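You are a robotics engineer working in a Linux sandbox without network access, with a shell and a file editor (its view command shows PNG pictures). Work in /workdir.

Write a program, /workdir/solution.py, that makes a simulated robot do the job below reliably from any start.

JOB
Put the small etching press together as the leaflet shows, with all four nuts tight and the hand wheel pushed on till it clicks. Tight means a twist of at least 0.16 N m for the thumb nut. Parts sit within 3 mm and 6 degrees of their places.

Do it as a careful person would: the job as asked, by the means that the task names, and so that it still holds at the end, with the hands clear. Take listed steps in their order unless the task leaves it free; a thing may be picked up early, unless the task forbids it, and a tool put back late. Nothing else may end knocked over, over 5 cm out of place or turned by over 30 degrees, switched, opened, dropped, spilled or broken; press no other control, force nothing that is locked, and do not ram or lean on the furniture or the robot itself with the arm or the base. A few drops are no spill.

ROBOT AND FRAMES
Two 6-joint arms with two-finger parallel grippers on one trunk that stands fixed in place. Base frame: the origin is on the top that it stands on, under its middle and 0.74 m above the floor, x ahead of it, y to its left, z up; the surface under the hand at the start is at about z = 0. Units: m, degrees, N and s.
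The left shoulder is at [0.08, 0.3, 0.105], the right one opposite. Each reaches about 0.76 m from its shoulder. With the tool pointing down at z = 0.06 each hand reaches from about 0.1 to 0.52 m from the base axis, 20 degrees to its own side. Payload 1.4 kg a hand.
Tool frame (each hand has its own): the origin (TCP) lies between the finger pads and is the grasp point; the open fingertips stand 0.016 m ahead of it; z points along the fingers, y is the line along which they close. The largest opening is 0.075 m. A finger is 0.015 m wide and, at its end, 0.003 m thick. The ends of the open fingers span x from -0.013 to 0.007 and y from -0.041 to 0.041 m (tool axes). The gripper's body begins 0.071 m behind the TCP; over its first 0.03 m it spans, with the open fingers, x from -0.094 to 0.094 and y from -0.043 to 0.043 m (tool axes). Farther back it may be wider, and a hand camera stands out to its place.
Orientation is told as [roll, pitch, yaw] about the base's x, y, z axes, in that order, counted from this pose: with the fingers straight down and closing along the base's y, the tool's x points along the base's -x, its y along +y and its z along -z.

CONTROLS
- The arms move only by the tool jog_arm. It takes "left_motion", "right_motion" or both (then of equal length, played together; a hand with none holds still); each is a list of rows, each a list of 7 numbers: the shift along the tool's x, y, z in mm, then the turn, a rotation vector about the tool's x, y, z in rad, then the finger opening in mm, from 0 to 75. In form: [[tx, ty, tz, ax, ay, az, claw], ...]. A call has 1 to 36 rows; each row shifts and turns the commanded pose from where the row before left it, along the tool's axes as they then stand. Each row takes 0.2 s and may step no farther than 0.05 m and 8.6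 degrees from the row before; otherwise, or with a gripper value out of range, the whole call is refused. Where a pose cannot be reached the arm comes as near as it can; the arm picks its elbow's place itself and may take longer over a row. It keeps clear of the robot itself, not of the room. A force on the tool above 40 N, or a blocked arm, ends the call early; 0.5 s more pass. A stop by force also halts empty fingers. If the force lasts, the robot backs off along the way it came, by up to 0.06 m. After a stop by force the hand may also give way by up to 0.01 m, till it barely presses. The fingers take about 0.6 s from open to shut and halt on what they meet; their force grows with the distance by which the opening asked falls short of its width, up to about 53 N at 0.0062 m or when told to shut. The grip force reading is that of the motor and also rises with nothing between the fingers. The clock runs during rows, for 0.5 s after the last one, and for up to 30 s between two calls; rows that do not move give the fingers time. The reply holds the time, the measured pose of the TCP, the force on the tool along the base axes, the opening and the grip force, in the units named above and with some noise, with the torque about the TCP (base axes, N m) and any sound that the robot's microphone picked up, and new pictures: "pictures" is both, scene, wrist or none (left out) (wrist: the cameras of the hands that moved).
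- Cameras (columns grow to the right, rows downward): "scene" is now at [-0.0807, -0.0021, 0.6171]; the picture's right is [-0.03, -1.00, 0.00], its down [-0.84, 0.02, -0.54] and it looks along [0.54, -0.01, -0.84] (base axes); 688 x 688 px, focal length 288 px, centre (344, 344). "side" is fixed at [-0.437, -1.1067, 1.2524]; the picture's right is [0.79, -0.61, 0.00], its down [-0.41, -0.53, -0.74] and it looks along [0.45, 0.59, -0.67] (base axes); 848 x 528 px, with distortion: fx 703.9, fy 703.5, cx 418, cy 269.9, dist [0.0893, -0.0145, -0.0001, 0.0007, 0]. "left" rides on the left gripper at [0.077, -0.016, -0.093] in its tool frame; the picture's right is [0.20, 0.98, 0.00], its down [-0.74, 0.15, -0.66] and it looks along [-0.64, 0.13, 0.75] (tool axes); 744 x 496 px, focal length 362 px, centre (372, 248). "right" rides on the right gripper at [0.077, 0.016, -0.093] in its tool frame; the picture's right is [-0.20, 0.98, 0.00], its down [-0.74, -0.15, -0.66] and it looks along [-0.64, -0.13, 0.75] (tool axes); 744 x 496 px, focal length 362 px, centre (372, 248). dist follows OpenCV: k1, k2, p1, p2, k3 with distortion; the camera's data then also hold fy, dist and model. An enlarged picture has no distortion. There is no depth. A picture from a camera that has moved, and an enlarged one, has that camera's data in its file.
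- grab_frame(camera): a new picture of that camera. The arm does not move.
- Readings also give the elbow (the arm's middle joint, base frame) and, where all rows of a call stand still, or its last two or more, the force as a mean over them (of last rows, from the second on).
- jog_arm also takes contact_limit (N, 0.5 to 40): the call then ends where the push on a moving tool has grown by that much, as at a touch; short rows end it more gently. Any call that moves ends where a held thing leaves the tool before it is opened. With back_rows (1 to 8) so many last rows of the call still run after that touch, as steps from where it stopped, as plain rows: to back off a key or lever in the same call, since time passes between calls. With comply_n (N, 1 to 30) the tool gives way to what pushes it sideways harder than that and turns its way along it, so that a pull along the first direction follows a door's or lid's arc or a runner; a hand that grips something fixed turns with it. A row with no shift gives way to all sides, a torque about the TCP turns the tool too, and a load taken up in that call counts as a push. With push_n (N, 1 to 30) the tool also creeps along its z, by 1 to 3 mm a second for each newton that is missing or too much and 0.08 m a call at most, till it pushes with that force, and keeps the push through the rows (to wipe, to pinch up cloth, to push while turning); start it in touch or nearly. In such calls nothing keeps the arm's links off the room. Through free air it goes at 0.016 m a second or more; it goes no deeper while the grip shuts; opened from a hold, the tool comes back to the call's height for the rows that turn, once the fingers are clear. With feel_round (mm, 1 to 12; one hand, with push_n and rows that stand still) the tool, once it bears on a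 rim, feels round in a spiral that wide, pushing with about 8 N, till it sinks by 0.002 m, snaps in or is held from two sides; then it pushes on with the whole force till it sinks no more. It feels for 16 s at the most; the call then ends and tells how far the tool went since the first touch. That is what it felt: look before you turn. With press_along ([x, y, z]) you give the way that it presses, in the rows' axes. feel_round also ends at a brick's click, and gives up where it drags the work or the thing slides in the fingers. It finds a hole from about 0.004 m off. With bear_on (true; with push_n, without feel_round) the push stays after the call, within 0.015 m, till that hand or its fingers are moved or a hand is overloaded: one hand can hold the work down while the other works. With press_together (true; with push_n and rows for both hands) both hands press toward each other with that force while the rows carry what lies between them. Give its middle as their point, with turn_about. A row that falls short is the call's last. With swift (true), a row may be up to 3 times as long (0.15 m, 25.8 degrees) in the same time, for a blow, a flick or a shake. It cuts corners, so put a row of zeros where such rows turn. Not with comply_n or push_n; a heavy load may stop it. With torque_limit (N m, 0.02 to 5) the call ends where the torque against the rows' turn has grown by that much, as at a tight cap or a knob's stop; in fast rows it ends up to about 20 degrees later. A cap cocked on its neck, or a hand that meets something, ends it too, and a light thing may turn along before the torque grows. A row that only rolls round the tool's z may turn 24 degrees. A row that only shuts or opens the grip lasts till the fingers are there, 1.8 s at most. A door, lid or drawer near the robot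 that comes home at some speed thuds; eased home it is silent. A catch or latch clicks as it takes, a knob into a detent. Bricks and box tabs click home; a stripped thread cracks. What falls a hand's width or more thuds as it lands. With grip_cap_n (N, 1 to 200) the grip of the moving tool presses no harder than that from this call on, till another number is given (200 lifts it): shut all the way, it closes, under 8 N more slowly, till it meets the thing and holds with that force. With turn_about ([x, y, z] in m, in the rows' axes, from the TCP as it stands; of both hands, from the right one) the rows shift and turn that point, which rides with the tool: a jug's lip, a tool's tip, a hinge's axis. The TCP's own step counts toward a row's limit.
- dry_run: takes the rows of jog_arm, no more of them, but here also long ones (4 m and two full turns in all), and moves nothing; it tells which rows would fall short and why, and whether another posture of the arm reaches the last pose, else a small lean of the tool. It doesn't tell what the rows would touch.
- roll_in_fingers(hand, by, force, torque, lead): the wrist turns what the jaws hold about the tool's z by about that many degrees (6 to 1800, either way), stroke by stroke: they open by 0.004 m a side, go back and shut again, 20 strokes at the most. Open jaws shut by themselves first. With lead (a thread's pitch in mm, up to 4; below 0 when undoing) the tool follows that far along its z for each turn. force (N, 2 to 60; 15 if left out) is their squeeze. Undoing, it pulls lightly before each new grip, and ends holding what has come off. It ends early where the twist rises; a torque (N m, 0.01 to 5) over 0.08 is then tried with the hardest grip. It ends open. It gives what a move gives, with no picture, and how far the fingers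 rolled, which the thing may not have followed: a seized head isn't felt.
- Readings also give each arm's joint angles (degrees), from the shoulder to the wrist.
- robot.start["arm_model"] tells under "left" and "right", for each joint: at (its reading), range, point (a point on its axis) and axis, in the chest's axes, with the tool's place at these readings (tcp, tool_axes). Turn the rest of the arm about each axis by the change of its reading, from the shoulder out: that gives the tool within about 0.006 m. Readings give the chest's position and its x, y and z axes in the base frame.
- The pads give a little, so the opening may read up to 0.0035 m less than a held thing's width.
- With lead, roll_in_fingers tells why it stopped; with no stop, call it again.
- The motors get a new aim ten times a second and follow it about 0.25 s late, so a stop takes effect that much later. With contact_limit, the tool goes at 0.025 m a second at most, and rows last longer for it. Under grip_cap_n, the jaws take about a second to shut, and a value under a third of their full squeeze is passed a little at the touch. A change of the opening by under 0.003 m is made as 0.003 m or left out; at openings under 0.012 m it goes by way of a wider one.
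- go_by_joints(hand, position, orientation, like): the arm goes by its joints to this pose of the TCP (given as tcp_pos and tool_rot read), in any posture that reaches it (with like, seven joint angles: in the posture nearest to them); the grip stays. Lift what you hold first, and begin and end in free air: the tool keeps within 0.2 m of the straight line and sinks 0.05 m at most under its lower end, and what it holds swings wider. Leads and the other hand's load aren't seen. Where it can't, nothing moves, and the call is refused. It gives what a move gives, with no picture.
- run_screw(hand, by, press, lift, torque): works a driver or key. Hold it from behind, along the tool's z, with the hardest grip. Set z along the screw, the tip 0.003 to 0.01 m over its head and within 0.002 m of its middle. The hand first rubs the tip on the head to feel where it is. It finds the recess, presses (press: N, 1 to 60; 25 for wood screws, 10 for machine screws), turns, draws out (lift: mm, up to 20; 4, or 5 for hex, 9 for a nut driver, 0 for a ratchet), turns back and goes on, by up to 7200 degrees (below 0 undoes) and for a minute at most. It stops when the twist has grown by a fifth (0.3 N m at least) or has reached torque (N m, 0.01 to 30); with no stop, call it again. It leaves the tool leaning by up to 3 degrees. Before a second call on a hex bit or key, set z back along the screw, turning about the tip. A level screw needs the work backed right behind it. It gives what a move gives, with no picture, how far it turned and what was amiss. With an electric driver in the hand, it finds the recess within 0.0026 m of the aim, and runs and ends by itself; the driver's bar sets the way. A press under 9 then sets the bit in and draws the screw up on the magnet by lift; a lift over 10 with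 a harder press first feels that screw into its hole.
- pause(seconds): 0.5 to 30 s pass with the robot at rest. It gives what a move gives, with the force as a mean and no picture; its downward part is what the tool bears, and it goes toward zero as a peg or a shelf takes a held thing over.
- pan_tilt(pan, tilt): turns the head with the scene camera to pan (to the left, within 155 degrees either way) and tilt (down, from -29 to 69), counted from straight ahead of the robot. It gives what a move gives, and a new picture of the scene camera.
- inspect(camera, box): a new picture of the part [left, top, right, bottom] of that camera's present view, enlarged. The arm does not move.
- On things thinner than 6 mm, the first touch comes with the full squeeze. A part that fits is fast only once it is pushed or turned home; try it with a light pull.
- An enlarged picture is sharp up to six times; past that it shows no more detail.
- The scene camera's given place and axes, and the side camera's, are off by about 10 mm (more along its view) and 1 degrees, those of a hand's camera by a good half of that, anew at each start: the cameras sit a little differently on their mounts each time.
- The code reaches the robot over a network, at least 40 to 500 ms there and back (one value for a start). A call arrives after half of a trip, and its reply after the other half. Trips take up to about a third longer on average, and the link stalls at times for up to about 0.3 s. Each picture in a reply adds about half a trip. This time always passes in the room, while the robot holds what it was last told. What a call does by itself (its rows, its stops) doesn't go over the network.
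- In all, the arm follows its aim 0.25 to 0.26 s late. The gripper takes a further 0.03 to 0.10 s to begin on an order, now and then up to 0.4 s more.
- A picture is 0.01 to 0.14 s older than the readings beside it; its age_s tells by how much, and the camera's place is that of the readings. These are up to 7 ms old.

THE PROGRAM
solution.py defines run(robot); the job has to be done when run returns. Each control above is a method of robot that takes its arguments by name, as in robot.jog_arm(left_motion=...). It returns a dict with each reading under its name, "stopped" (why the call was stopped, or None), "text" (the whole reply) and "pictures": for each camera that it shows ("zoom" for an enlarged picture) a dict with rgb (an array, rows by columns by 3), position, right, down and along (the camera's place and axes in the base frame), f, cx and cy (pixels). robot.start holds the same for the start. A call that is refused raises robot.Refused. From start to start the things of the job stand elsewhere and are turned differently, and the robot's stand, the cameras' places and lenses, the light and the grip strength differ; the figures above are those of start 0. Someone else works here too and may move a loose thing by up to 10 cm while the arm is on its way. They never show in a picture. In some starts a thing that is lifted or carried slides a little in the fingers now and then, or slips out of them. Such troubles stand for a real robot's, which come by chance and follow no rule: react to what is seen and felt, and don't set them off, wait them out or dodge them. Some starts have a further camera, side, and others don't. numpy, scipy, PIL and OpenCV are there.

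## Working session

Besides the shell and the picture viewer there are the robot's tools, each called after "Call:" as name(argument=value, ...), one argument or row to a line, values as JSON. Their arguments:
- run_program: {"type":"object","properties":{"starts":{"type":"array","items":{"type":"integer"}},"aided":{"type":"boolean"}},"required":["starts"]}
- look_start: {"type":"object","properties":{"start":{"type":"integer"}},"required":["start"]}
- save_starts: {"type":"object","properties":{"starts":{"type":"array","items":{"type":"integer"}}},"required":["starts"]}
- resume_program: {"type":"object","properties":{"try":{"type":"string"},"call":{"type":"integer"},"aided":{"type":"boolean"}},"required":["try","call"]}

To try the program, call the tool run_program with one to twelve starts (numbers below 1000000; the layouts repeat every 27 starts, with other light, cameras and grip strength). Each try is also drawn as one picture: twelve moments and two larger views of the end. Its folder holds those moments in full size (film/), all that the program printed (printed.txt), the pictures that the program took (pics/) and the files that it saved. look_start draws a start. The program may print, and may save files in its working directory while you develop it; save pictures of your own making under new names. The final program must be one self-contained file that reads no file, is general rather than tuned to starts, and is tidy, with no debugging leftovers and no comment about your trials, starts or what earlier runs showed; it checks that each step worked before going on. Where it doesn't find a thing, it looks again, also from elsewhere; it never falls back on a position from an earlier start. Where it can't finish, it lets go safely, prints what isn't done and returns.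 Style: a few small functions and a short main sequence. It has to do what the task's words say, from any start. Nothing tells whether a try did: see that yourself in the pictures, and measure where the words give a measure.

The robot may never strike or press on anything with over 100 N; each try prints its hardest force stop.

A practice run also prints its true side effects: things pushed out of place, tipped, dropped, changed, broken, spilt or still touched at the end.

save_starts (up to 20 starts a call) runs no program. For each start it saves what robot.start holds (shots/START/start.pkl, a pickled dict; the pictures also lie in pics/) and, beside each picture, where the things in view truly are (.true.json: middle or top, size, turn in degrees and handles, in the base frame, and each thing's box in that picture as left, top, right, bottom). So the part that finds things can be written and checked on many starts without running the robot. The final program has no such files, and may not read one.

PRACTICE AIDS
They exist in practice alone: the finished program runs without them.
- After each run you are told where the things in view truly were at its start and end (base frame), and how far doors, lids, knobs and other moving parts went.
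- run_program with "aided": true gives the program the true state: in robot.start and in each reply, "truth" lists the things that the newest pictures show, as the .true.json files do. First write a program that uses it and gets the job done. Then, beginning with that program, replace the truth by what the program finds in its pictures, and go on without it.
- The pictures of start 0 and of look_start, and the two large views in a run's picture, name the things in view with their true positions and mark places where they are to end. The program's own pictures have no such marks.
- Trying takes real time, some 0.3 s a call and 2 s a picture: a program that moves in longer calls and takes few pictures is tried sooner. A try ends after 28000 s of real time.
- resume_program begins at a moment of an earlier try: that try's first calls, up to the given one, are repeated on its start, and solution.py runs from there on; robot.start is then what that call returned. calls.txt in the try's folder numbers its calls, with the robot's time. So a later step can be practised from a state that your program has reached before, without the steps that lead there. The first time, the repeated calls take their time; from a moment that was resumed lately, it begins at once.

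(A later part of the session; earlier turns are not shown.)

```bash
cd /workdir; ls dev; ls runs | tail -5; wc -l dev/p_*.py
```

```text
# NOTES (dev only)
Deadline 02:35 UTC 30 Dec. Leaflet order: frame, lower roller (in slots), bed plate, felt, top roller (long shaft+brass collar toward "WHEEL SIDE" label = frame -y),
2 bearing bars (tongue down), 4 thumb nuts, hand wheel (hub onto shaft, horizontal push). Frame yaw is ANY. Left tray: rollers, bed. Right tray: bars on sticks, felt; wheel (hub down) and nuts scattered (nuts may lean 30 deg on tray rim; may be hidden behind right arm in scene cam).
Leaflet stands at x~0.52..0.71, 0.42 wide, 0.265 high. TCP is 44 mm off the last joint's axis.
shots/0..13 saved. dev/lay.py lists layouts.
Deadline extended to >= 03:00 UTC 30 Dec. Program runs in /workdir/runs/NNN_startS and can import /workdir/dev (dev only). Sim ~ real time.
Joints have stiction (dead band ~8 mm at TCP on reversal). Joint 4 limit caps height for tool-down => frame must be brought nearer (canonical pose).
Per-joint dead band (cmd-q, deg): j1 .45, j2 1.3, j3 1.1, j4 1.1, j5 1.1, j6 .9; noise 0.1. Command persists between jog calls; start cmd = start reading. arm_model FK matches readings.
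Tool-down max z vs radius from (0.06,+-0.3): r .1:.145 .22:.175 .3:.16 .34:.145 .38:.12 .42:.085 (better with wrist rolled 90). Start 4: right hand starts elsewhere (0.19,-0.63).
dev/kin.py (Kin, Log, Raw), dev/plot.py (panel, grid; no matplotlib).
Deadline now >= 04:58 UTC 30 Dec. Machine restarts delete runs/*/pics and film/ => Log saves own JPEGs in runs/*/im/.
Wrist cam: fingers enter from picture bottom, tips near (283,225)/(510,187) right cam at 75 mm; camera is a ~25mm cube on a stalk. Pole base near (0.04,0).
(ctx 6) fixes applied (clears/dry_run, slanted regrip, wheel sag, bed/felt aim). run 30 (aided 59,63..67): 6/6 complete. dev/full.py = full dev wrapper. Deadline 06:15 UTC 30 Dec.
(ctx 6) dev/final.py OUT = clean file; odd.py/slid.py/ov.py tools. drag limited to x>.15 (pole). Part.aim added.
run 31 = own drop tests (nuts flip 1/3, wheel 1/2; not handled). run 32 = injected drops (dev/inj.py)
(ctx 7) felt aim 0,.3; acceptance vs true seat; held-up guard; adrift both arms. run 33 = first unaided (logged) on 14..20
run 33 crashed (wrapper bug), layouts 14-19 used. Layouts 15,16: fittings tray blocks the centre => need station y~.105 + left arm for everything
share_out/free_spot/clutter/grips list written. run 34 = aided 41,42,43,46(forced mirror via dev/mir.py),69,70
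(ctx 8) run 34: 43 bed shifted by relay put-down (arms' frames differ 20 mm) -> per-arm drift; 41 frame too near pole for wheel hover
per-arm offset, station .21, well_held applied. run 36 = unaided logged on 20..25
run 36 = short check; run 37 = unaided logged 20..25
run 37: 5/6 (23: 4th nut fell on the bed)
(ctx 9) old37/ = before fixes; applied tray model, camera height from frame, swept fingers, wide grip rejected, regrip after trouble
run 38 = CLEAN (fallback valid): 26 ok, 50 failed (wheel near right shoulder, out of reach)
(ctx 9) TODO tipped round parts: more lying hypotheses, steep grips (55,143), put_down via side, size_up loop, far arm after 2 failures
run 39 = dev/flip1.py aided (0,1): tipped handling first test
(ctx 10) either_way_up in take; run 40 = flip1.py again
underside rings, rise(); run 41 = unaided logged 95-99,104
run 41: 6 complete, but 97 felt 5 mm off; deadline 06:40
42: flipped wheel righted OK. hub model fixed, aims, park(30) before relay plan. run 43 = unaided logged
__pycache__
a1.py
bfit.py
build.py
c1.py
cl.py
crop.py
d1.py
d2.py
dr.py
drop1.py
e.py
f1.pkl
f1.py
f2.pkl
f2.py
f3.py
f4.py
fb.py
fd.py
fe.py
final.py
flip1.py
flip2.py
fm.py
fm2.py
full.py
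fz.py
hf.py
hs.py
inj.py
k1.py
k2.py
k3.py
kin.py
lay.py
lay2.py
lg.py
lv.py
ly.py
mir.py
mot.py
mv.py
nuty.py
odd.py
off.py
old26
old28
old32
old33
old34
old37
old38
old41
old43
ov.py
ov2.py
ov3.py
ov4.py
ov5.py
p_1geo.py
p_2vis.py
p_3arm.py
p_4find.py
p_5job.py
p_6part.py
p_7nut.py
p_8wheel.py
p_9main.py
pfit.py
pl1.py
plot.py
press.py
rc.py
rig.py
rm1.py
rm2.py
rm3.py
s1.py
s2.py
show.py
slid.py
sol_full26.py
sub.py
sv.py
sv1.py
sv2.py
sv3.py
sv4.py
sv5.py
sv6.py
sv7.py
sv8.py
t1.py
tr1.py
tr2.py
tr3.py
tr4.py
tt.py
tv.py
v1.py
vis.py
w1.py
w2.py
w3.py
w4.py
wf.py
ws.py
zm.py
043_start110
043_start112
043_start115
043_start122
043_start123
  221 dev/p_1geo.py
  128 dev/p_2vis.py
  299 dev/p_3arm.py
  140 dev/p_4find.py
  204 dev/p_5job.py
  308 dev/p_6part.py
   58 dev/p_7nut.py
   52 dev/p_8wheel.py
  146 dev/p_9main.py
 1556 total
```

```bash
cd /workdir/dev; cat p_6part.py
```

```text
# ---------------------------------------------------------------- taking and laying in

class Part(NamedTuple):
    name: str
    side: str
    seat: np.ndarray  # in the frame
    grips: list  # in the part: the one for mounting it, then makeshifts
    width: float  # mm, between the fingers
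    clear: float  # over the seat: where it clears the frame,
    rim: float  # where it meets its guides,
    slack: float  # and where it may be let go
    turns: int = 2  # in how many turns about its z it looks the same
    force: float = 200
    aim: tuple = (0, 0, 0)  # mm off the seat in the frame, to allow for how it is shifted on its way in and later

    @property
    def shape(self):
        return SHAPES[self.name]

    @property
    def grip(self):
        return self.grips[0]

    @property
    def properly(self):
        """The same part without the makeshift grips, but for those that set it upright."""
        return self._replace(grips=[self.grip] + [grip for grip in self.grips if grip[2, 2] > -.7])

    @property
    def guided(self):
        return self.rim > .01


def across(height, depth, leans):
    """Grips across a round part, at these angles to its axis; the steep ones are for a part that has tipped over."""
    return [pinch(0, 0, height, 0, lean) @ shift(z=depth) for lean in leans]


LOWER_ROLLER = Part('lower roller', 'left', shift(z=.0245), [pinch(0, .0095, -.004, -90, 13)], 28, .1, .066, .014)
BED = Part('bed plate', 'left', shift(z=.0385), [pinch(.054, 0, -.002, 0, 8)], 56, .078, .004, .002, aim=(.8, .6, 0))
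FELT = Part('felt', 'right', shift(z=.0445), [pinch(.047, 0, -.001, 0)], 52, .07, .001, .007, force=12, aim=(.2, .5, 0))
TOP_ROLLER = Part('top roller', 'left', shift(z=.0625), [pinch(0, .002 * y, -.004, -90 * y, 10) for y in (1, -1)],
                  28, .064, .028, .004, turns=1, aim=(0, -.8, 0))
BARS = [Part('bearing bar', 'right', shift(0, y, .0775), [pinch(0, 0, .002, 0, 8)], 16, .044, .022, .004, aim=(x, 0, 0))
        for y, x in ((.041, .7), (-.041, .2))]
NUTS = [Part('thumb nut', 'right', shift(x, y, .0875),
             across(.009, .0045, (0, -15, 15, -30, 30, -57, 57)) + across(.0065, .003, (-143, 143)),
             22.6, .032, .0125, .0085, turns=24) for y in (.041, -.041) for x in (.026, -.026)]
WHEEL = Part('hand wheel', 'left', shift(0, .0535, .0625) @ spin('x', -90) @ spin('z', -90),
             across(.0225, .008, [-35]) + across(.0225, .0055, (0, -15, 15, 35, -57, 57)) + across(.021, .003, (-143, 143)),
             56, .05, .0175, .005, turns=24, aim=(0, 0, 1.7))
UNDERSIDES = {'thumb nut': ((5.2, 0), (9.3, 4.1)), 'hand wheel': ((7.5, -2), (2.5, -2))}  # a bright and a dark ring


def holds(arm, part):
    return arm.claw == 0 and abs(arm.width - part.width) < 4


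def turned(part, at):
    return [at @ spin('z', 360 * k / part.turns) for k in range(part.turns)]


def match_part(view, part, at, ways, tries):
    """Like match. An underside that would face the camera counts for the pose if its rings show, or else against it."""
    seen, score = match(view, part.shape, at, ways, tries)
    eye = apply(inv(seen), view.pose[:3, 3])
    if part.name in UNDERSIDES and eye[2] < -.3 * norm(eye):
        bright, dark = (np.median(view.colours_at(apply(seen, MM * drum([ring])))[:, 0]) for ring in UNDERSIDES[part.name])
        score += .15 if bright > 2 * dark else -.15
    return seen, score


def see_lying(job, arm, part, at, spread):
    """A part's pose in a new picture; round parts may lie in any way."""
    def fit(guess):
        ways = np.vstack([freedom(guess, guess, (6, 6, 1.5), turns), freedom(guess, view.pose, 2, .7)])
        return match_part(view, part, guess, ways * spread, int(300 * spread ** 2) + 100)
    view, turns = arm.view([(job.built, job.frame_for(arm))]), (3, 3, 0) if part.turns > 2 else (.7, .7, 4)
    seen, score = fit(at)
    if part.turns > 2 and spread > 1 and score < .95:
        seen, score = best([(seen, score + .03)] + [fit(guess) for guess in ways_to_lie(part.shape, at)])
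        seen = seen @ spin('z', yaw_of(inv(seen) @ at))
    if score < .5:
        raise Trouble(f'the {part.name} is not where it was')
    return seen


def turned_over(part):
    """The half turn that leaves a round part's widest band where it is."""
    band = part.shape.corners[norm(part.shape.corners[:, :2], axis=1) > .49 * part.width * MM]
    return shift(z=2 * band[:, 2].mean()) @ spin('y', 180)


def see_held(arm, view, part, either_way_up=False):
    guesses = [arm.pose @ arm.held] + ([arm.pose @ arm.held @ turned_over(part)] if either_way_up else [])
    seen, score = best(match_part(view, part, at, freedom(at, arm.pose, (2, .4, 2), (.7, 4, .7)), 200) for at in guesses)
    if score < .3:
        raise Trouble(f'the {part.name} is not seen in the fingers')
    arm.held = inv(arm.pose) @ seen
    view.blockers.append((part.shape, seen))


def slant(part, grip):
    """By how many degrees a grip differs from the one for mounting."""
    return norm(gap(part.grip, grip)[3:]) / DEG


def well_held(arm, part):
    """Whether a part sits straight enough in the fingers, and not so deep that they would land before it."""
    return slant(part, inv(arm.held)) < 12 and gap(part.grip, inv(arm.held))[2] > -4 * MM


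def off_rim(job, at, radius):
    """A pose moved to that side of a tray's rim on which a part that seems to overlap it must lie."""
    for tray in job.trays:
        place = apply(inv(tray), at[:3, 3])[:2]
        axis, beyond = np.abs(place).argmax(), np.abs(place).max() - .124
        at = shift(*tray[:3, axis] * np.sign(place[axis] * beyond) * max(radius - abs(beyond), 0)) @ at
    return at


def grips(job, arm, part, at):
    """The turns of a part and grips on it with their merit, best first: room for the hand in an easy posture."""
    def rate(turn, grip):
        tool = at @ turn @ grip
        askew = (max(10 * tool[2, 2] + 7.9, 0) + max(8 * abs(tool[2, 1]) - 1.2, 0)) * (part.turns > 2)
        if askew > .8:  # the hand or a fingertip would meet the table
            return turn, grip, -np.inf
        failed = sum(norm(gap(tool, other) / (.03, .03, .03, .5, .5, .5)) < 1 for other in job.tried)
        space = min(room(posts, apply(beside @ turn @ grip, hand)).min(), .008)
        return turn, grip, 100 * space - askew - arm.strain(tool) - min(slant(part, grip) / 40, 1) - .5 * failed
    half, posts, beside = part.width / 2 + 6, job.posts(), off_rim(job, at, .013)
    hand = MM * np.array(box((-10, -6, 6), np.linspace(-half - 3, half + 3, 17), (13,)) +
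                         box((-27, 7), (-half - 6, half + 6), (-13,)) + box((-55, 7), (-half - 6, half + 6), (-44,)) +
                         box((-90, -45, 0, 50, 95), (-43, 0, 43), (-75,)))
    return sorted((rate(turn, grip) for turn in turned(part, np.eye(4)) for grip in part.grips), key=lambda it: -it[2])


def gets_at(job, arm, tool, margin=.012):
    """Whether the hand can come down to a noted pose, and a little to each side, without meeting the robot."""
    tool, sides = job.offset(arm) @ tool, margin * np.array([(-1, 0), (0, 1), (1, 0), (0, -1)])
    around = [shift(*side, z) @ tool for z in (.025, -margin / 2) for side in sides]
    return arm.clears([shift(z=.07) @ tool @ shift(x=.02), *around])


def best_grip(job, arm, part, at):
    options = [option for option in grips(job, arm, part, at) if option[2] > -np.inf]
    for margin, (turn, grip, _) in itertools.product((.012, .004), options[:60]):
        if gets_at(job, arm, at @ turn @ grip, margin):
            return turn, grip
    job.tried += [at] * 2
    raise Trouble(f'the {arm.side} hand does not get at the {part.name}')


def size_up(job, arm, part, at):
    """Hover over a part till it is clear how it lies; gives its pose, turned to suit, and the grip for it."""
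    for _ in range(4):
        turn, grip = best_grip(job, arm, part, at)
        job.tried.append(at @ turn @ grip)
        at = job.offset(arm) @ at
        arm.travel(shift(z=.07) @ at @ turn @ grip @ shift(x=.02), HIGH)
        seen = see_lying(job, arm, part, at, 2.5)
        note('SIZE', part.name, fmt(untwist(seen)), 'tilt', round(np.arccos(min(seen[2, 2], 1)) / DEG), 'slant', round(slant(part, grip)))
        if seen[:3, 2] @ at[:3, 2] > .98:
            return seen @ turn, grip
        at = inv(job.offset(arm)) @ seen
        job.tried.pop()
    raise Trouble(f'it is not clear how the {part.name} lies')


def way_up(at):
    """The turn about a part's y, along which the fingers close, that brings its z nearest to straight up."""
    return spin('y', np.arctan2(at[2, 0], at[2, 2]) / DEG)


def take(job, arm, part, at):
    """Pick a part up; leaves its pose in the tool with the arm."""
    def look():
        nonlocal seen
        seen = see_lying(job, arm, part, seen, 1)
        return seen @ up @ shift(z=.018)
    opening = min(part.width + 11, 75)
    job.use(arm).grip(opening)
    seen, grip = size_up(job, arm, part, at)
    up = way_up(seen)
    arm.held = inv(grip) @ up
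    arm.travel(along(seen @ up, .025) @ seen @ grip, min(seen[2, 3] + .07, HIGH))
    arm.steer(look, 1.5 * MM, 5)
    for gain in (1, 1.5):
        height = arm.miss(seen @ up)[2]
        if not -3 * MM < height < MM:
            arm.line(along(seen @ up, -gain * height) @ arm.pose, .003, False)
    note('GRASP', part.name, fmt(arm.miss(seen @ up)))
    arm.held = shift(y=-(inv(arm.pose) @ seen)[1, 3]) @ inv(arm.pose) @ seen
    arm.grip(0, part.force)
    if not holds(arm, part) or arm.width > part.width + .7:
        arm.grip(opening)
        raise Trouble(f'the fingers do not close on the {part.name} alone')
    job.tried.pop()
    arm.line(along(seen @ up, .03) @ arm.pose)
    see_held(arm, arm.view(), part, part.name in ROUND and well_held(arm, part))
    note('HELD', fmt(gap(inv(grip), arm.held)))


def hover(job, arm, part):
    """Go over a part's seat; gives the seat, turned as it suits the arm."""
    frame = job.frame_for(arm)
    seat = min(turned(part, part.seat), key=lambda at: arm.strain(frame @ at @ shift(z=part.rim) @ inv(arm.held)))
    above = frame @ seat @ shift(z=part.clear) @ inv(arm.held)
    job.use(arm).travel(above, max(above[2, 3], .125))
    job.brought = part
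    return seat


def lay_in(job, arm, part):
    """Aim the held part at its guides and feel it down them; where it lands on their rim, try again."""
    def look(height, aim=part.aim):
        view = arm.view()
        see_held(arm, view, part)
        return job.see_frame(arm, view) @ shift(*MM * np.array(aim)) @ seat @ shift(z=height)
    seat, near = hover(job, arm, part), part.rim + .0045
    goal = arm.steer(lambda: look(part.clear), 3.5 * MM, 3) @ shift(z=-part.clear)
    for x, y in [(0, 0), (0, 0), (.6, 0), (-.6, 0), (0, .5), (0, -.5), (1.1, .3), (-1.1, -.3), (.6, -.5), (-.6, .5)]:
        arm.slide(goal, near + .006, .006, arm.miss(goal)[2] > near)
        goal = arm.steer(lambda: look(near) @ shift(x * MM, y * MM), .7 * MM) @ shift(z=-near)
        if part.seat[2, 3] > .07:
            arm.dip(arm.miss(goal)[2] - part.rim + .004)
        arm.lower(goal)
        miss = arm.miss(look(0, (0, 0, 0)))
        note('LOW', part.name, fmt(miss))
        if miss[2] < part.slack and norm(miss[:2]) < (6 if part.guided else 1.2) * MM:
            return
    raise Trouble(f'the {part.name} does not go in')


def let_go(arm, part, away):
    arm.relax()
    arm.grip(min(part.width + 12, 75))
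    arm.line(away @ arm.pose, free=False)


def free_spot(job, part, rest, users):
    """A pose in the open at which a part suits these users (an arm and the part with its grips), the last one most."""
    def space(at):
        beyond = max(arm.distance(at) for arm, _ in users) - .45
        return min(room(posts, apply(at, spine)).min() - half.min(), .025) - max(beyond, 0)

    def plan(spot):
        at = spot @ rest
        choices = [(arm, *grips(job, arm, it._replace(turns=min(it.turns, 8)), at)[0]) for arm, it in users]
        merit = sum(choice[3] for choice in choices) + 100 * space(spot) - 3 * abs(users[-1][0].distance(at) - .23)
        return merit, at, [(arm, at @ turn @ grip) for arm, turn, grip, _ in choices]
    posts = np.vstack([job.posts(), *((x, y, .002, z) for x, y, z in job.clutter)])
    posts[posts[:, 3] > .05, 2] += .015
    half = np.abs(part.shape.corners[:, :2]).max(0)
    spine = np.outer(np.linspace(-1, 1, 5), [*half - half.min(), 0])
    grid = box(np.arange(.14, .36, .01), np.arange(-.42, .42, .01), range(0, 360 // min(part.turns, 8), 45))
    scatter = np.random.default_rng(0).uniform
    spots = sorted((flat(x, y, 0, yaw) for x, y, yaw in grid), key=lambda at: scatter(0, .003) - space(at))[:200]
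    plans = sorted((plan(at) for at in spots), key=lambda it: -it[0])
    return next((at for _, at, tools in plans[:80] if all(gets_at(job, *tool) for tool in tools)), plans[0][1])


def resting(arm, part):
    """How a held part can be left: upright if the hand can lean that far, or else on its side or upside down.

    Where the hand's lean falls a little short, the part counts as held less steeply and tips the rest of the way.
    """
    lean = np.arctan2(-arm.held[0, 2], -arm.held[2, 2]) / DEG
    tip = 90 * np.sign(lean) * np.digitize(abs(lean), (100, 160))
    most = 47 if tip and part.name == 'hand wheel' else 37
    fall = lean - tip - np.clip(lean - tip, -most, most)
    arm.held = shift(z=.011) @ spin('y', -fall) @ shift(z=-.011) @ arm.held
    return part.shape.laid(spin('y', tip))


def put_down(job, arm, part, takers=()):
    """Set a held part down in the open, where the takers can get at it; gives its pose."""
    rest = resting(arm, part)
    held = part._replace(grips=[inv(arm.held)], turns=part.turns if abs(rest[2, 2]) > .5 else 1)
    if any(taker is not arm for taker, _ in takers):
        arm.park(30)
    spot = free_spot(job, held, rest, [(arm, held), *takers])
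    goal, up = job.offset(arm) @ spot @ grips(job, arm, held, spot)[0][0], way_up(rest)
    note('PUT', fmt(untwist(goal)))
    job.use(arm).travel(shift(z=.02) @ goal @ inv(arm.held), HIGH)
    arm.held = arm.held @ up
    arm.lower(goal @ up)
    at = inv(job.offset(arm)) @ upright(arm.pose @ arm.held, goal[2, 3]) @ inv(up)
    let_go(arm, part, shift(z=.05))
    return at


def see_seat(job, arm, part, spread=1):
    """Where the part lies in the frame, and how well it is seen there."""
    view = arm.view()
    frame = job.see_frame(arm, view)
    view.blockers.append((job.built, frame))
    seat = frame @ part.seat
    seen, score = match(view, part.shape, seat, freedom(seat, seat, (2, 2, 3), (1, 1, 2)) * spread, 400 * spread ** 2)
    return inv(frame) @ seen, score


def seated(part, at, height=.0035):
    miss = untwist(inv(part.seat) @ at)
    return norm(miss[:2]) < (2.5 if part.guided else 1.8) * MM and abs(miss[2]) < height and norm(miss[3:]) < 4 * DEG
```

```bash
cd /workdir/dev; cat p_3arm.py
```

```text
# ---------------------------------------------------------------- arms

HIGH = .14  # the tool clears the frame at this height
JOINTS = [0, 1, 3, 4, 5, 6]
FRICTION = np.array([.69, 1.32, 1.13, 1.18, 1.33, .9]) * DEG  # how far the command leads a moving joint
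PLAY = np.array([.21, .06, .05, .06, .19, .09]) * DEG  # how far its reading leads it
RUN_UP = np.array([.9, .8, 1, -1, 1.7, 1.2]) * DEG  # a shorter move sticks and jumps
STIFFNESS = np.array([75, 80, 80, 10, 10, 6])  # N m per radian
LIKELY_ERRORS = (.01, .01, .01, .04, .04, .05, .008, .008, .004)  # of the joints' zeros and the shoulder's place


def ease(count):
    return .5 - .5 * np.cos(np.linspace(0, np.pi, count + 1)[1:])


class Arm:
    """One arm. Joint angles count as the motors do; poses are the true ones, as far as they are known."""

    def __init__(self, robot, side):
        self.robot, self.side = robot, side
        model, chest = robot.start['arm_model'][side], np.array(robot.start['chest position'])
        self.home = np.radians(model['at'])[JOINTS]
        self.low, self.high = (np.radians(model['range'])[JOINTS] + (2.5 * DEG, -2.5 * DEG)).T
        self.points, self.axes = np.array(model['point'])[JOINTS] + chest, np.array(model['axis'])[JOINTS]
        self.tool = pose(Rotation.from_matrix(np.transpose(model['tool_axes'])).as_matrix(), model['tcp'] + chest)
        self.errors, self.sightings, self.frame, self.held = np.zeros(9), [], None, np.eye(4)
        self.command, self.bias, self.claw, self.adrift = self.home, np.zeros(6), 75, False
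        self.read(robot.start)
        self.command = self.aim = self.q
        self.mount = inv(self.chain(self.q)[0]) @ camera_pose(robot.start['pictures'][side])

    def chain(self, q):
        """The tool's pose by the motors, and its Jacobian."""
        at, axes, points = np.eye(4), [], []
        for turn, axis, point in zip(rot(self.axes * (q - self.home)[:, None]), self.axes, self.points):
            axes.append(at[:3, :3] @ axis)
            points.append(apply(at, point))
            at = at @ pose(turn, point - turn @ point)
        at = at @ self.tool
        return at, np.vstack([np.cross(axes, at[:3, 3] - points).T, np.transpose(axes)])

    def solve(self, goal, q, low=-np.inf, high=np.inf):
        """Joint angles for a pose; at a joint's end the tool leans rather than miss the place."""
        weight = np.array([1, 1, 1, .03, .03, .03])
        for _ in range(40):
            at, jacobian = self.chain(q)
            miss, jacobian, free = weight * gap(at, goal), jacobian * weight[:, None], np.ones(6, bool)
            for _ in range(2):
                used = jacobian * free
                step = np.linalg.solve(used.T @ used + 1e-7 * np.eye(6), used.T @ miss)
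                free &= ~((q >= high) & (step > 0) | (q <= low) & (step < 0))
            q = np.clip(q + step * .3 / max(.3, np.abs(step).max()), low, high)
            if np.abs(step).max() < 1e-5:
                break
        return q

    def place(self, q, errors=None):
        errors = self.errors if errors is None else errors
        return shift(*errors[6:]) @ self.chain(q + errors[:6])[0]

    def joints(self, goal, near=None):
        offset = self.errors[:6]
        near = self.posture(goal) if near is None else near
        return self.solve(shift(*-self.errors[6:]) @ goal, near + offset, self.low + offset, self.high + offset) - offset

    def distance(self, at):
        return norm(at[:2, 3] - self.points[0, :2])

    def reaches(self, goal):
        return norm(gap(self.place(self.joints(goal)), goal) / (.002, .002, .002, .04, .04, .04)) < 1

    def strain(self, goal):
        """How awkward a pose is: a rolled wrist counts a little, joints at their ends count a lot."""
        q = self.joints(goal)
        ends = np.maximum(6 * DEG - np.minimum(q - self.low, self.high - q), 0).sum()
        return .1 * q[5] ** 2 + 5 * ends + 30 * norm(gap(self.place(q), goal) * (10, 10, 10, 1, 1, 1))

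    def posture(self, goal):
        """Rough joint angles for a pose, with the elbow up."""
        out = goal[:3, 3] - .1 * goal[:3, 2] - self.points[0]
        bearing, heading = np.arctan2(out[1], out[0]), np.arctan2(-goal[0, 1], goal[1, 1])
        roll = wrap((heading - bearing) / DEG) * DEG
        return np.array([bearing * np.sign(self.axes[0, 2]), .2, 1.6, 1.2, np.pi / 2, -roll * np.sign(self.axes[0, 2])])

    @property
    def pose(self):
        return self.place(self.q)

    def read(self, reply):
        turn = Rotation.from_euler('xyz', reply[self.side + '_tool_rot'], degrees=True).as_matrix()
        at = pose(turn, reply[self.side + '_tcp_pos']) @ spin('y', 180)
        q = self.solve(at, np.radians(reply[self.side + '_joint angles'])[JOINTS])
        self.q = q - PLAY * np.clip((self.command - q - self.bias) / (FRICTION - PLAY), -1, 1)
        self.width, self.reply = reply[self.side + '_width'] / MM, reply

    def learn(self, frame):
        """Fit the joints' offsets so that the frame, seen from many postures, stands upright and in one place."""
        in_tool = inv(self.pose) @ frame
        self.sightings = [s for s in self.sightings if np.abs(s[0] - self.q).max() > 4 * DEG][-11:] + [(self.q, in_tool)]

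        def misses(errors):
            seen = np.array([gap(upright(frame), self.place(q, errors) @ at) for q, at in self.sightings])
            seen -= seen.mean(0) * (1, 1, 0, 0, 0, 1)
            return np.r_[np.ravel(seen / (MM, MM, MM, .005, .005, .012)), errors / LIKELY_ERRORS]
        self.errors = least_squares(misses, self.errors, loss='soft_l1', x_scale=.01, max_nfev=8).x
        return self.pose @ in_tool

    def rows(self, commands):
        """Rows for jog_arm that pass through these commanded joint angles, and the angles of each row."""
        steps = [self.command]
        for command in commands:
            change = gap(self.chain(steps[-1])[0], self.chain(command)[0])
            count = int(max(norm(change[:3]) / .04, norm(change[3:]) / .135)) + 1
            steps += list(np.linspace(steps[-1], command, count + 1)[1:])
        return self.moves(steps), steps[1:]

    def moves(self, steps):
        poses = [self.chain(q)[0] for q in steps]
        moves = [untwist(inv(a) @ b) / (MM, MM, MM, 1, 1, 1) for a, b in zip(poses, poses[1:])]
        return [[*move.tolist(), float(self.claw)] for move in moves]

    def clears(self, goals):
        """Whether the arm can go through these poses without meeting the robot itself."""
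        angles = [self.joints(goal) for goal in goals]
        rows = self.moves([*np.linspace(self.command, angles[0], 13), *angles[1:]])
        return 'fall short' not in self.robot.dry_run(**{self.side + '_motion': rows})['text']

    def send(self, commands, **options):
        rows, steps = self.rows(commands)
        for k in range(0, len(rows), 36):
            reply = self.robot.jog_arm(**{self.side + '_motion': rows[k:k + 36]}, **options)
            self.command = steps[k:k + 36][-1]
            self.read(reply)
            if reply['stopped'] or 'out of reach' in reply['text']:
                self.lose_track()
                raise Trouble(f"the {self.side} arm was stopped ({reply['stopped'] or 'out of reach'})")

    def lose_track(self):
        self.command, self.bias, self.adrift = self.q, np.zeros(6), True

    def reset(self):
        """In free air: make sure of the command, which the robot changes by itself at a stop or a release."""
        if np.abs(self.bias).max() > 2.2 * DEG:
            self.lose_track()
        if self.adrift:
            self.go_by_joints(self.command)

    def go_by_joints(self, command):
        at, self.adrift = self.chain(command)[0] @ spin('y', 180), False
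        with contextlib.suppress(self.robot.Refused):
            reply = self.robot.go_by_joints(
                hand=self.side, position=at[:3, 3].tolist(), like=self.reply[self.side + '_joint angles'],
                orientation=Rotation.from_matrix(at[:3, :3]).as_euler('xyz', degrees=True).tolist())
            self.command = command
            self.read(reply)

    def rise(self):
        """Go straight up, or by the joints where that fails, as when a stop has left one of them past its end."""
        goal = shift(z=max(HIGH - self.pose[2, 3], 0)) @ self.pose
        try:
            self.line(goal, free=False)
        except Trouble:
            self.go_by_joints(self.joints(goal, self.q))

    def follow(self, path, free=True, **options):
        """Move through these joint angles, each joint led by its friction and its load."""
        start, commands = self.q, []
        lead, way, anchor = np.clip(self.command - start - self.bias, -.6 * FRICTION, .6 * FRICTION), np.zeros(6), start
        idle = np.abs(np.array(path) - start).max(0) < .2 * DEG
        for q in path:
            moves = (np.abs(q - anchor) > .03 * DEG) & ~idle
            way, anchor = np.where(moves, np.sign(q - anchor), way), np.where(moves, q, anchor)
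            lead = np.where(moves, way * FRICTION, lead)
            commands.append(np.clip(anchor + self.bias + lead, self.low - 2 * DEG, self.high + 2 * DEG))
        self.send(commands, **options)
        went = free & (np.abs(np.array(path) - path[-1]).max(0) > .7 * DEG)
        self.bias = self.bias + went * np.clip(.6 * (self.command - self.q - lead - self.bias), -.7 * DEG, .7 * DEG)
        self.aim = np.where(idle, self.aim, self.command - lead - self.bias)

    def line(self, goal, step=.01, free=True):
        start, path = self.pose, [self.q]
        change = gap(start, goal)
        for share in ease(int(max(norm(change[:3]) / step, norm(change[3:]) / step / 7)) + 3):
            path.append(self.joints(between(start, goal, share), path[-1]))
        self.follow(path[1:], free)

    def miss(self, goal):
        """Where the held thing is, seen from its goal."""
        return untwist(inv(goal) @ self.pose @ self.held)

    def run_up(self, q, run):
        """Come to these angles from one side, so that the friction is the same each time."""
        count = int(np.abs(q - run - self.q).max() / .03) + 3
        self.follow([self.q + (q - run - self.q) * share for share in ease(count)] + list(np.linspace(q - run, q, 7)[1:]))

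    def approach(self, goal):
        q = self.joints(goal @ inv(self.held), self.q)
        run = np.linalg.solve(self.chain(q)[1], np.r_[goal[:3, 2] * -.006, 0, 0, 0])
        self.run_up(q, np.where(np.abs(run) > .5 * DEG, np.sign(run) * np.maximum(np.abs(run), np.abs(RUN_UP)), RUN_UP))
        if norm(gap(self.pose, self.place(q))[:3]) > .014:
            raise Trouble(f'the {self.side} hand is held up')

    def nudge(self, goal):
        """Make good the held thing's sideways miss with the wrist alone."""
        at, jacobian = self.chain(self.q + self.errors[:6])
        speeds = jacobian[:3] + np.cross(jacobian[3:].T, at[:3, :3] @ self.held[:3, 3]).T
        slopes = np.vstack([goal[:3, :2].T @ speeds, goal[:3, 2] @ jacobian[3:]])
        change = np.r_[0, 0, 0, np.linalg.solve(slopes[:, 3:], -self.miss(goal)[[0, 1, 5]])]
        moves = np.abs(change) > np.array([1, 1, 1, .08, .08, .4]) * DEG
        self.run_up(np.where(moves, self.aim + .6 * change, self.q), RUN_UP * moves)

    def steer(self, look, within, tries=14):
        """Bring the held thing to the goal that look() finds in each new picture, that closely across its z."""
        for _ in range(tries):
            goal = look()
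            miss = self.miss(goal)
            note('STEER', fmt(miss))
            if max(norm(miss[:2]), abs(miss[2]), norm(miss[3:5]) * .07) > max(2.5 * MM, within):
                self.approach(goal)
            elif norm(miss[[0, 1, 5]] * (1, 1, .025)) > within:
                self.nudge(goal)
            else:
                return goal
        return look()

    def dip(self, depth):
        """Go down by the shoulder alone, which is straight down at the height of the studs."""
        change = np.eye(6)[1] * -depth / self.chain(self.q)[1][2, 1]
        self.follow(np.linspace(self.q, self.q + change, 7)[1:], False)

    def slide(self, goal, height, step=.002, free=False):
        """Take the held thing straight to a height over its goal."""
        self.line(goal @ shift(z=height) @ inv(self.held), step, free)

    def lower(self, goal):
        """Take the held thing toward its goal until it bears on something; gives the height that is left."""
        while True:
            height = self.miss(goal)[2]
            step = np.clip(height + .004, .004, .01)
            self.slide(goal, height - step)
            left = self.miss(goal)[2]
            note('LOWER', fmt(self.miss(goal)))
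            if height - left < .3 * step or left < -.002:
                return left

    def swing(self, goal):
        change = self.joints(goal) - self.q
        count = int(np.abs(change / (.07, .07, .07, .1, .1, .12)).max()) + 4
        self.follow([self.q + change * share for share in ease(count)])

    def travel(self, goal, height):
        """Go up to a height, over, and down to the goal."""
        def raised(at):
            return shift(z=max(0, height - at[2, 3])) @ at
        if self.pose[2, 3] < height - .01:
            self.line(raised(self.pose), .02)
        self.reset()
        self.swing(raised(goal))
        if goal[2, 3] < height - MM:
            self.line(goal, .02)

    def drag(self, goals):
        """Take a load along: the command leads by more and more, until the joints keep up."""
        last = self.q
        for goal in goals + goals[-1:] * 8:
            if norm(gap(self.pose, goals[-1]) / (.007, .007, 1, 1, 1, .04)) < 1:
                return
            lead, last = self.command - last + .7 * (last - self.q), self.joints(goal, self.q)
            self.send([np.clip(last + np.clip(lead, -.25, .25), self.low, self.high)])

    def park(self, outward=85):
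        bearing = outward if self.side == 'left' else -outward
        self.travel(flat(*self.points[0, :2], 0, bearing) @ pinch(.26, 0, .135, 0), HIGH)

    def relax(self):
        """Take the push out of the command."""
        self.bias = np.zeros(6)
        for _ in range(2):
            self.send(np.linspace(self.command, self.q, 3)[1:])

    def grip(self, opening, force=200):
        self.claw, self.adrift = opening, self.adrift or self.claw == 0
        with contextlib.suppress(Trouble):
            self.send([self.command], grip_cap_n=force)

    def view(self, blockers=()):
        picture = self.robot.grab_frame(camera=self.side)['pictures'][self.side]
        return View(picture, self.pose @ self.mount, [(finger_shape(round(self.width)), self.pose), *blockers])

    def find_fingers(self):
        """Measure where the camera sits on the hand."""
        view = self.view()
        view.blockers = []
        seen, score = match(view, finger_shape(round(self.width, 1)), self.pose, freedom(self.pose, view.pose, 5, .5), 800)
        if score > .8:
            self.mount = inv(seen) @ view.pose
        return score > .8
```

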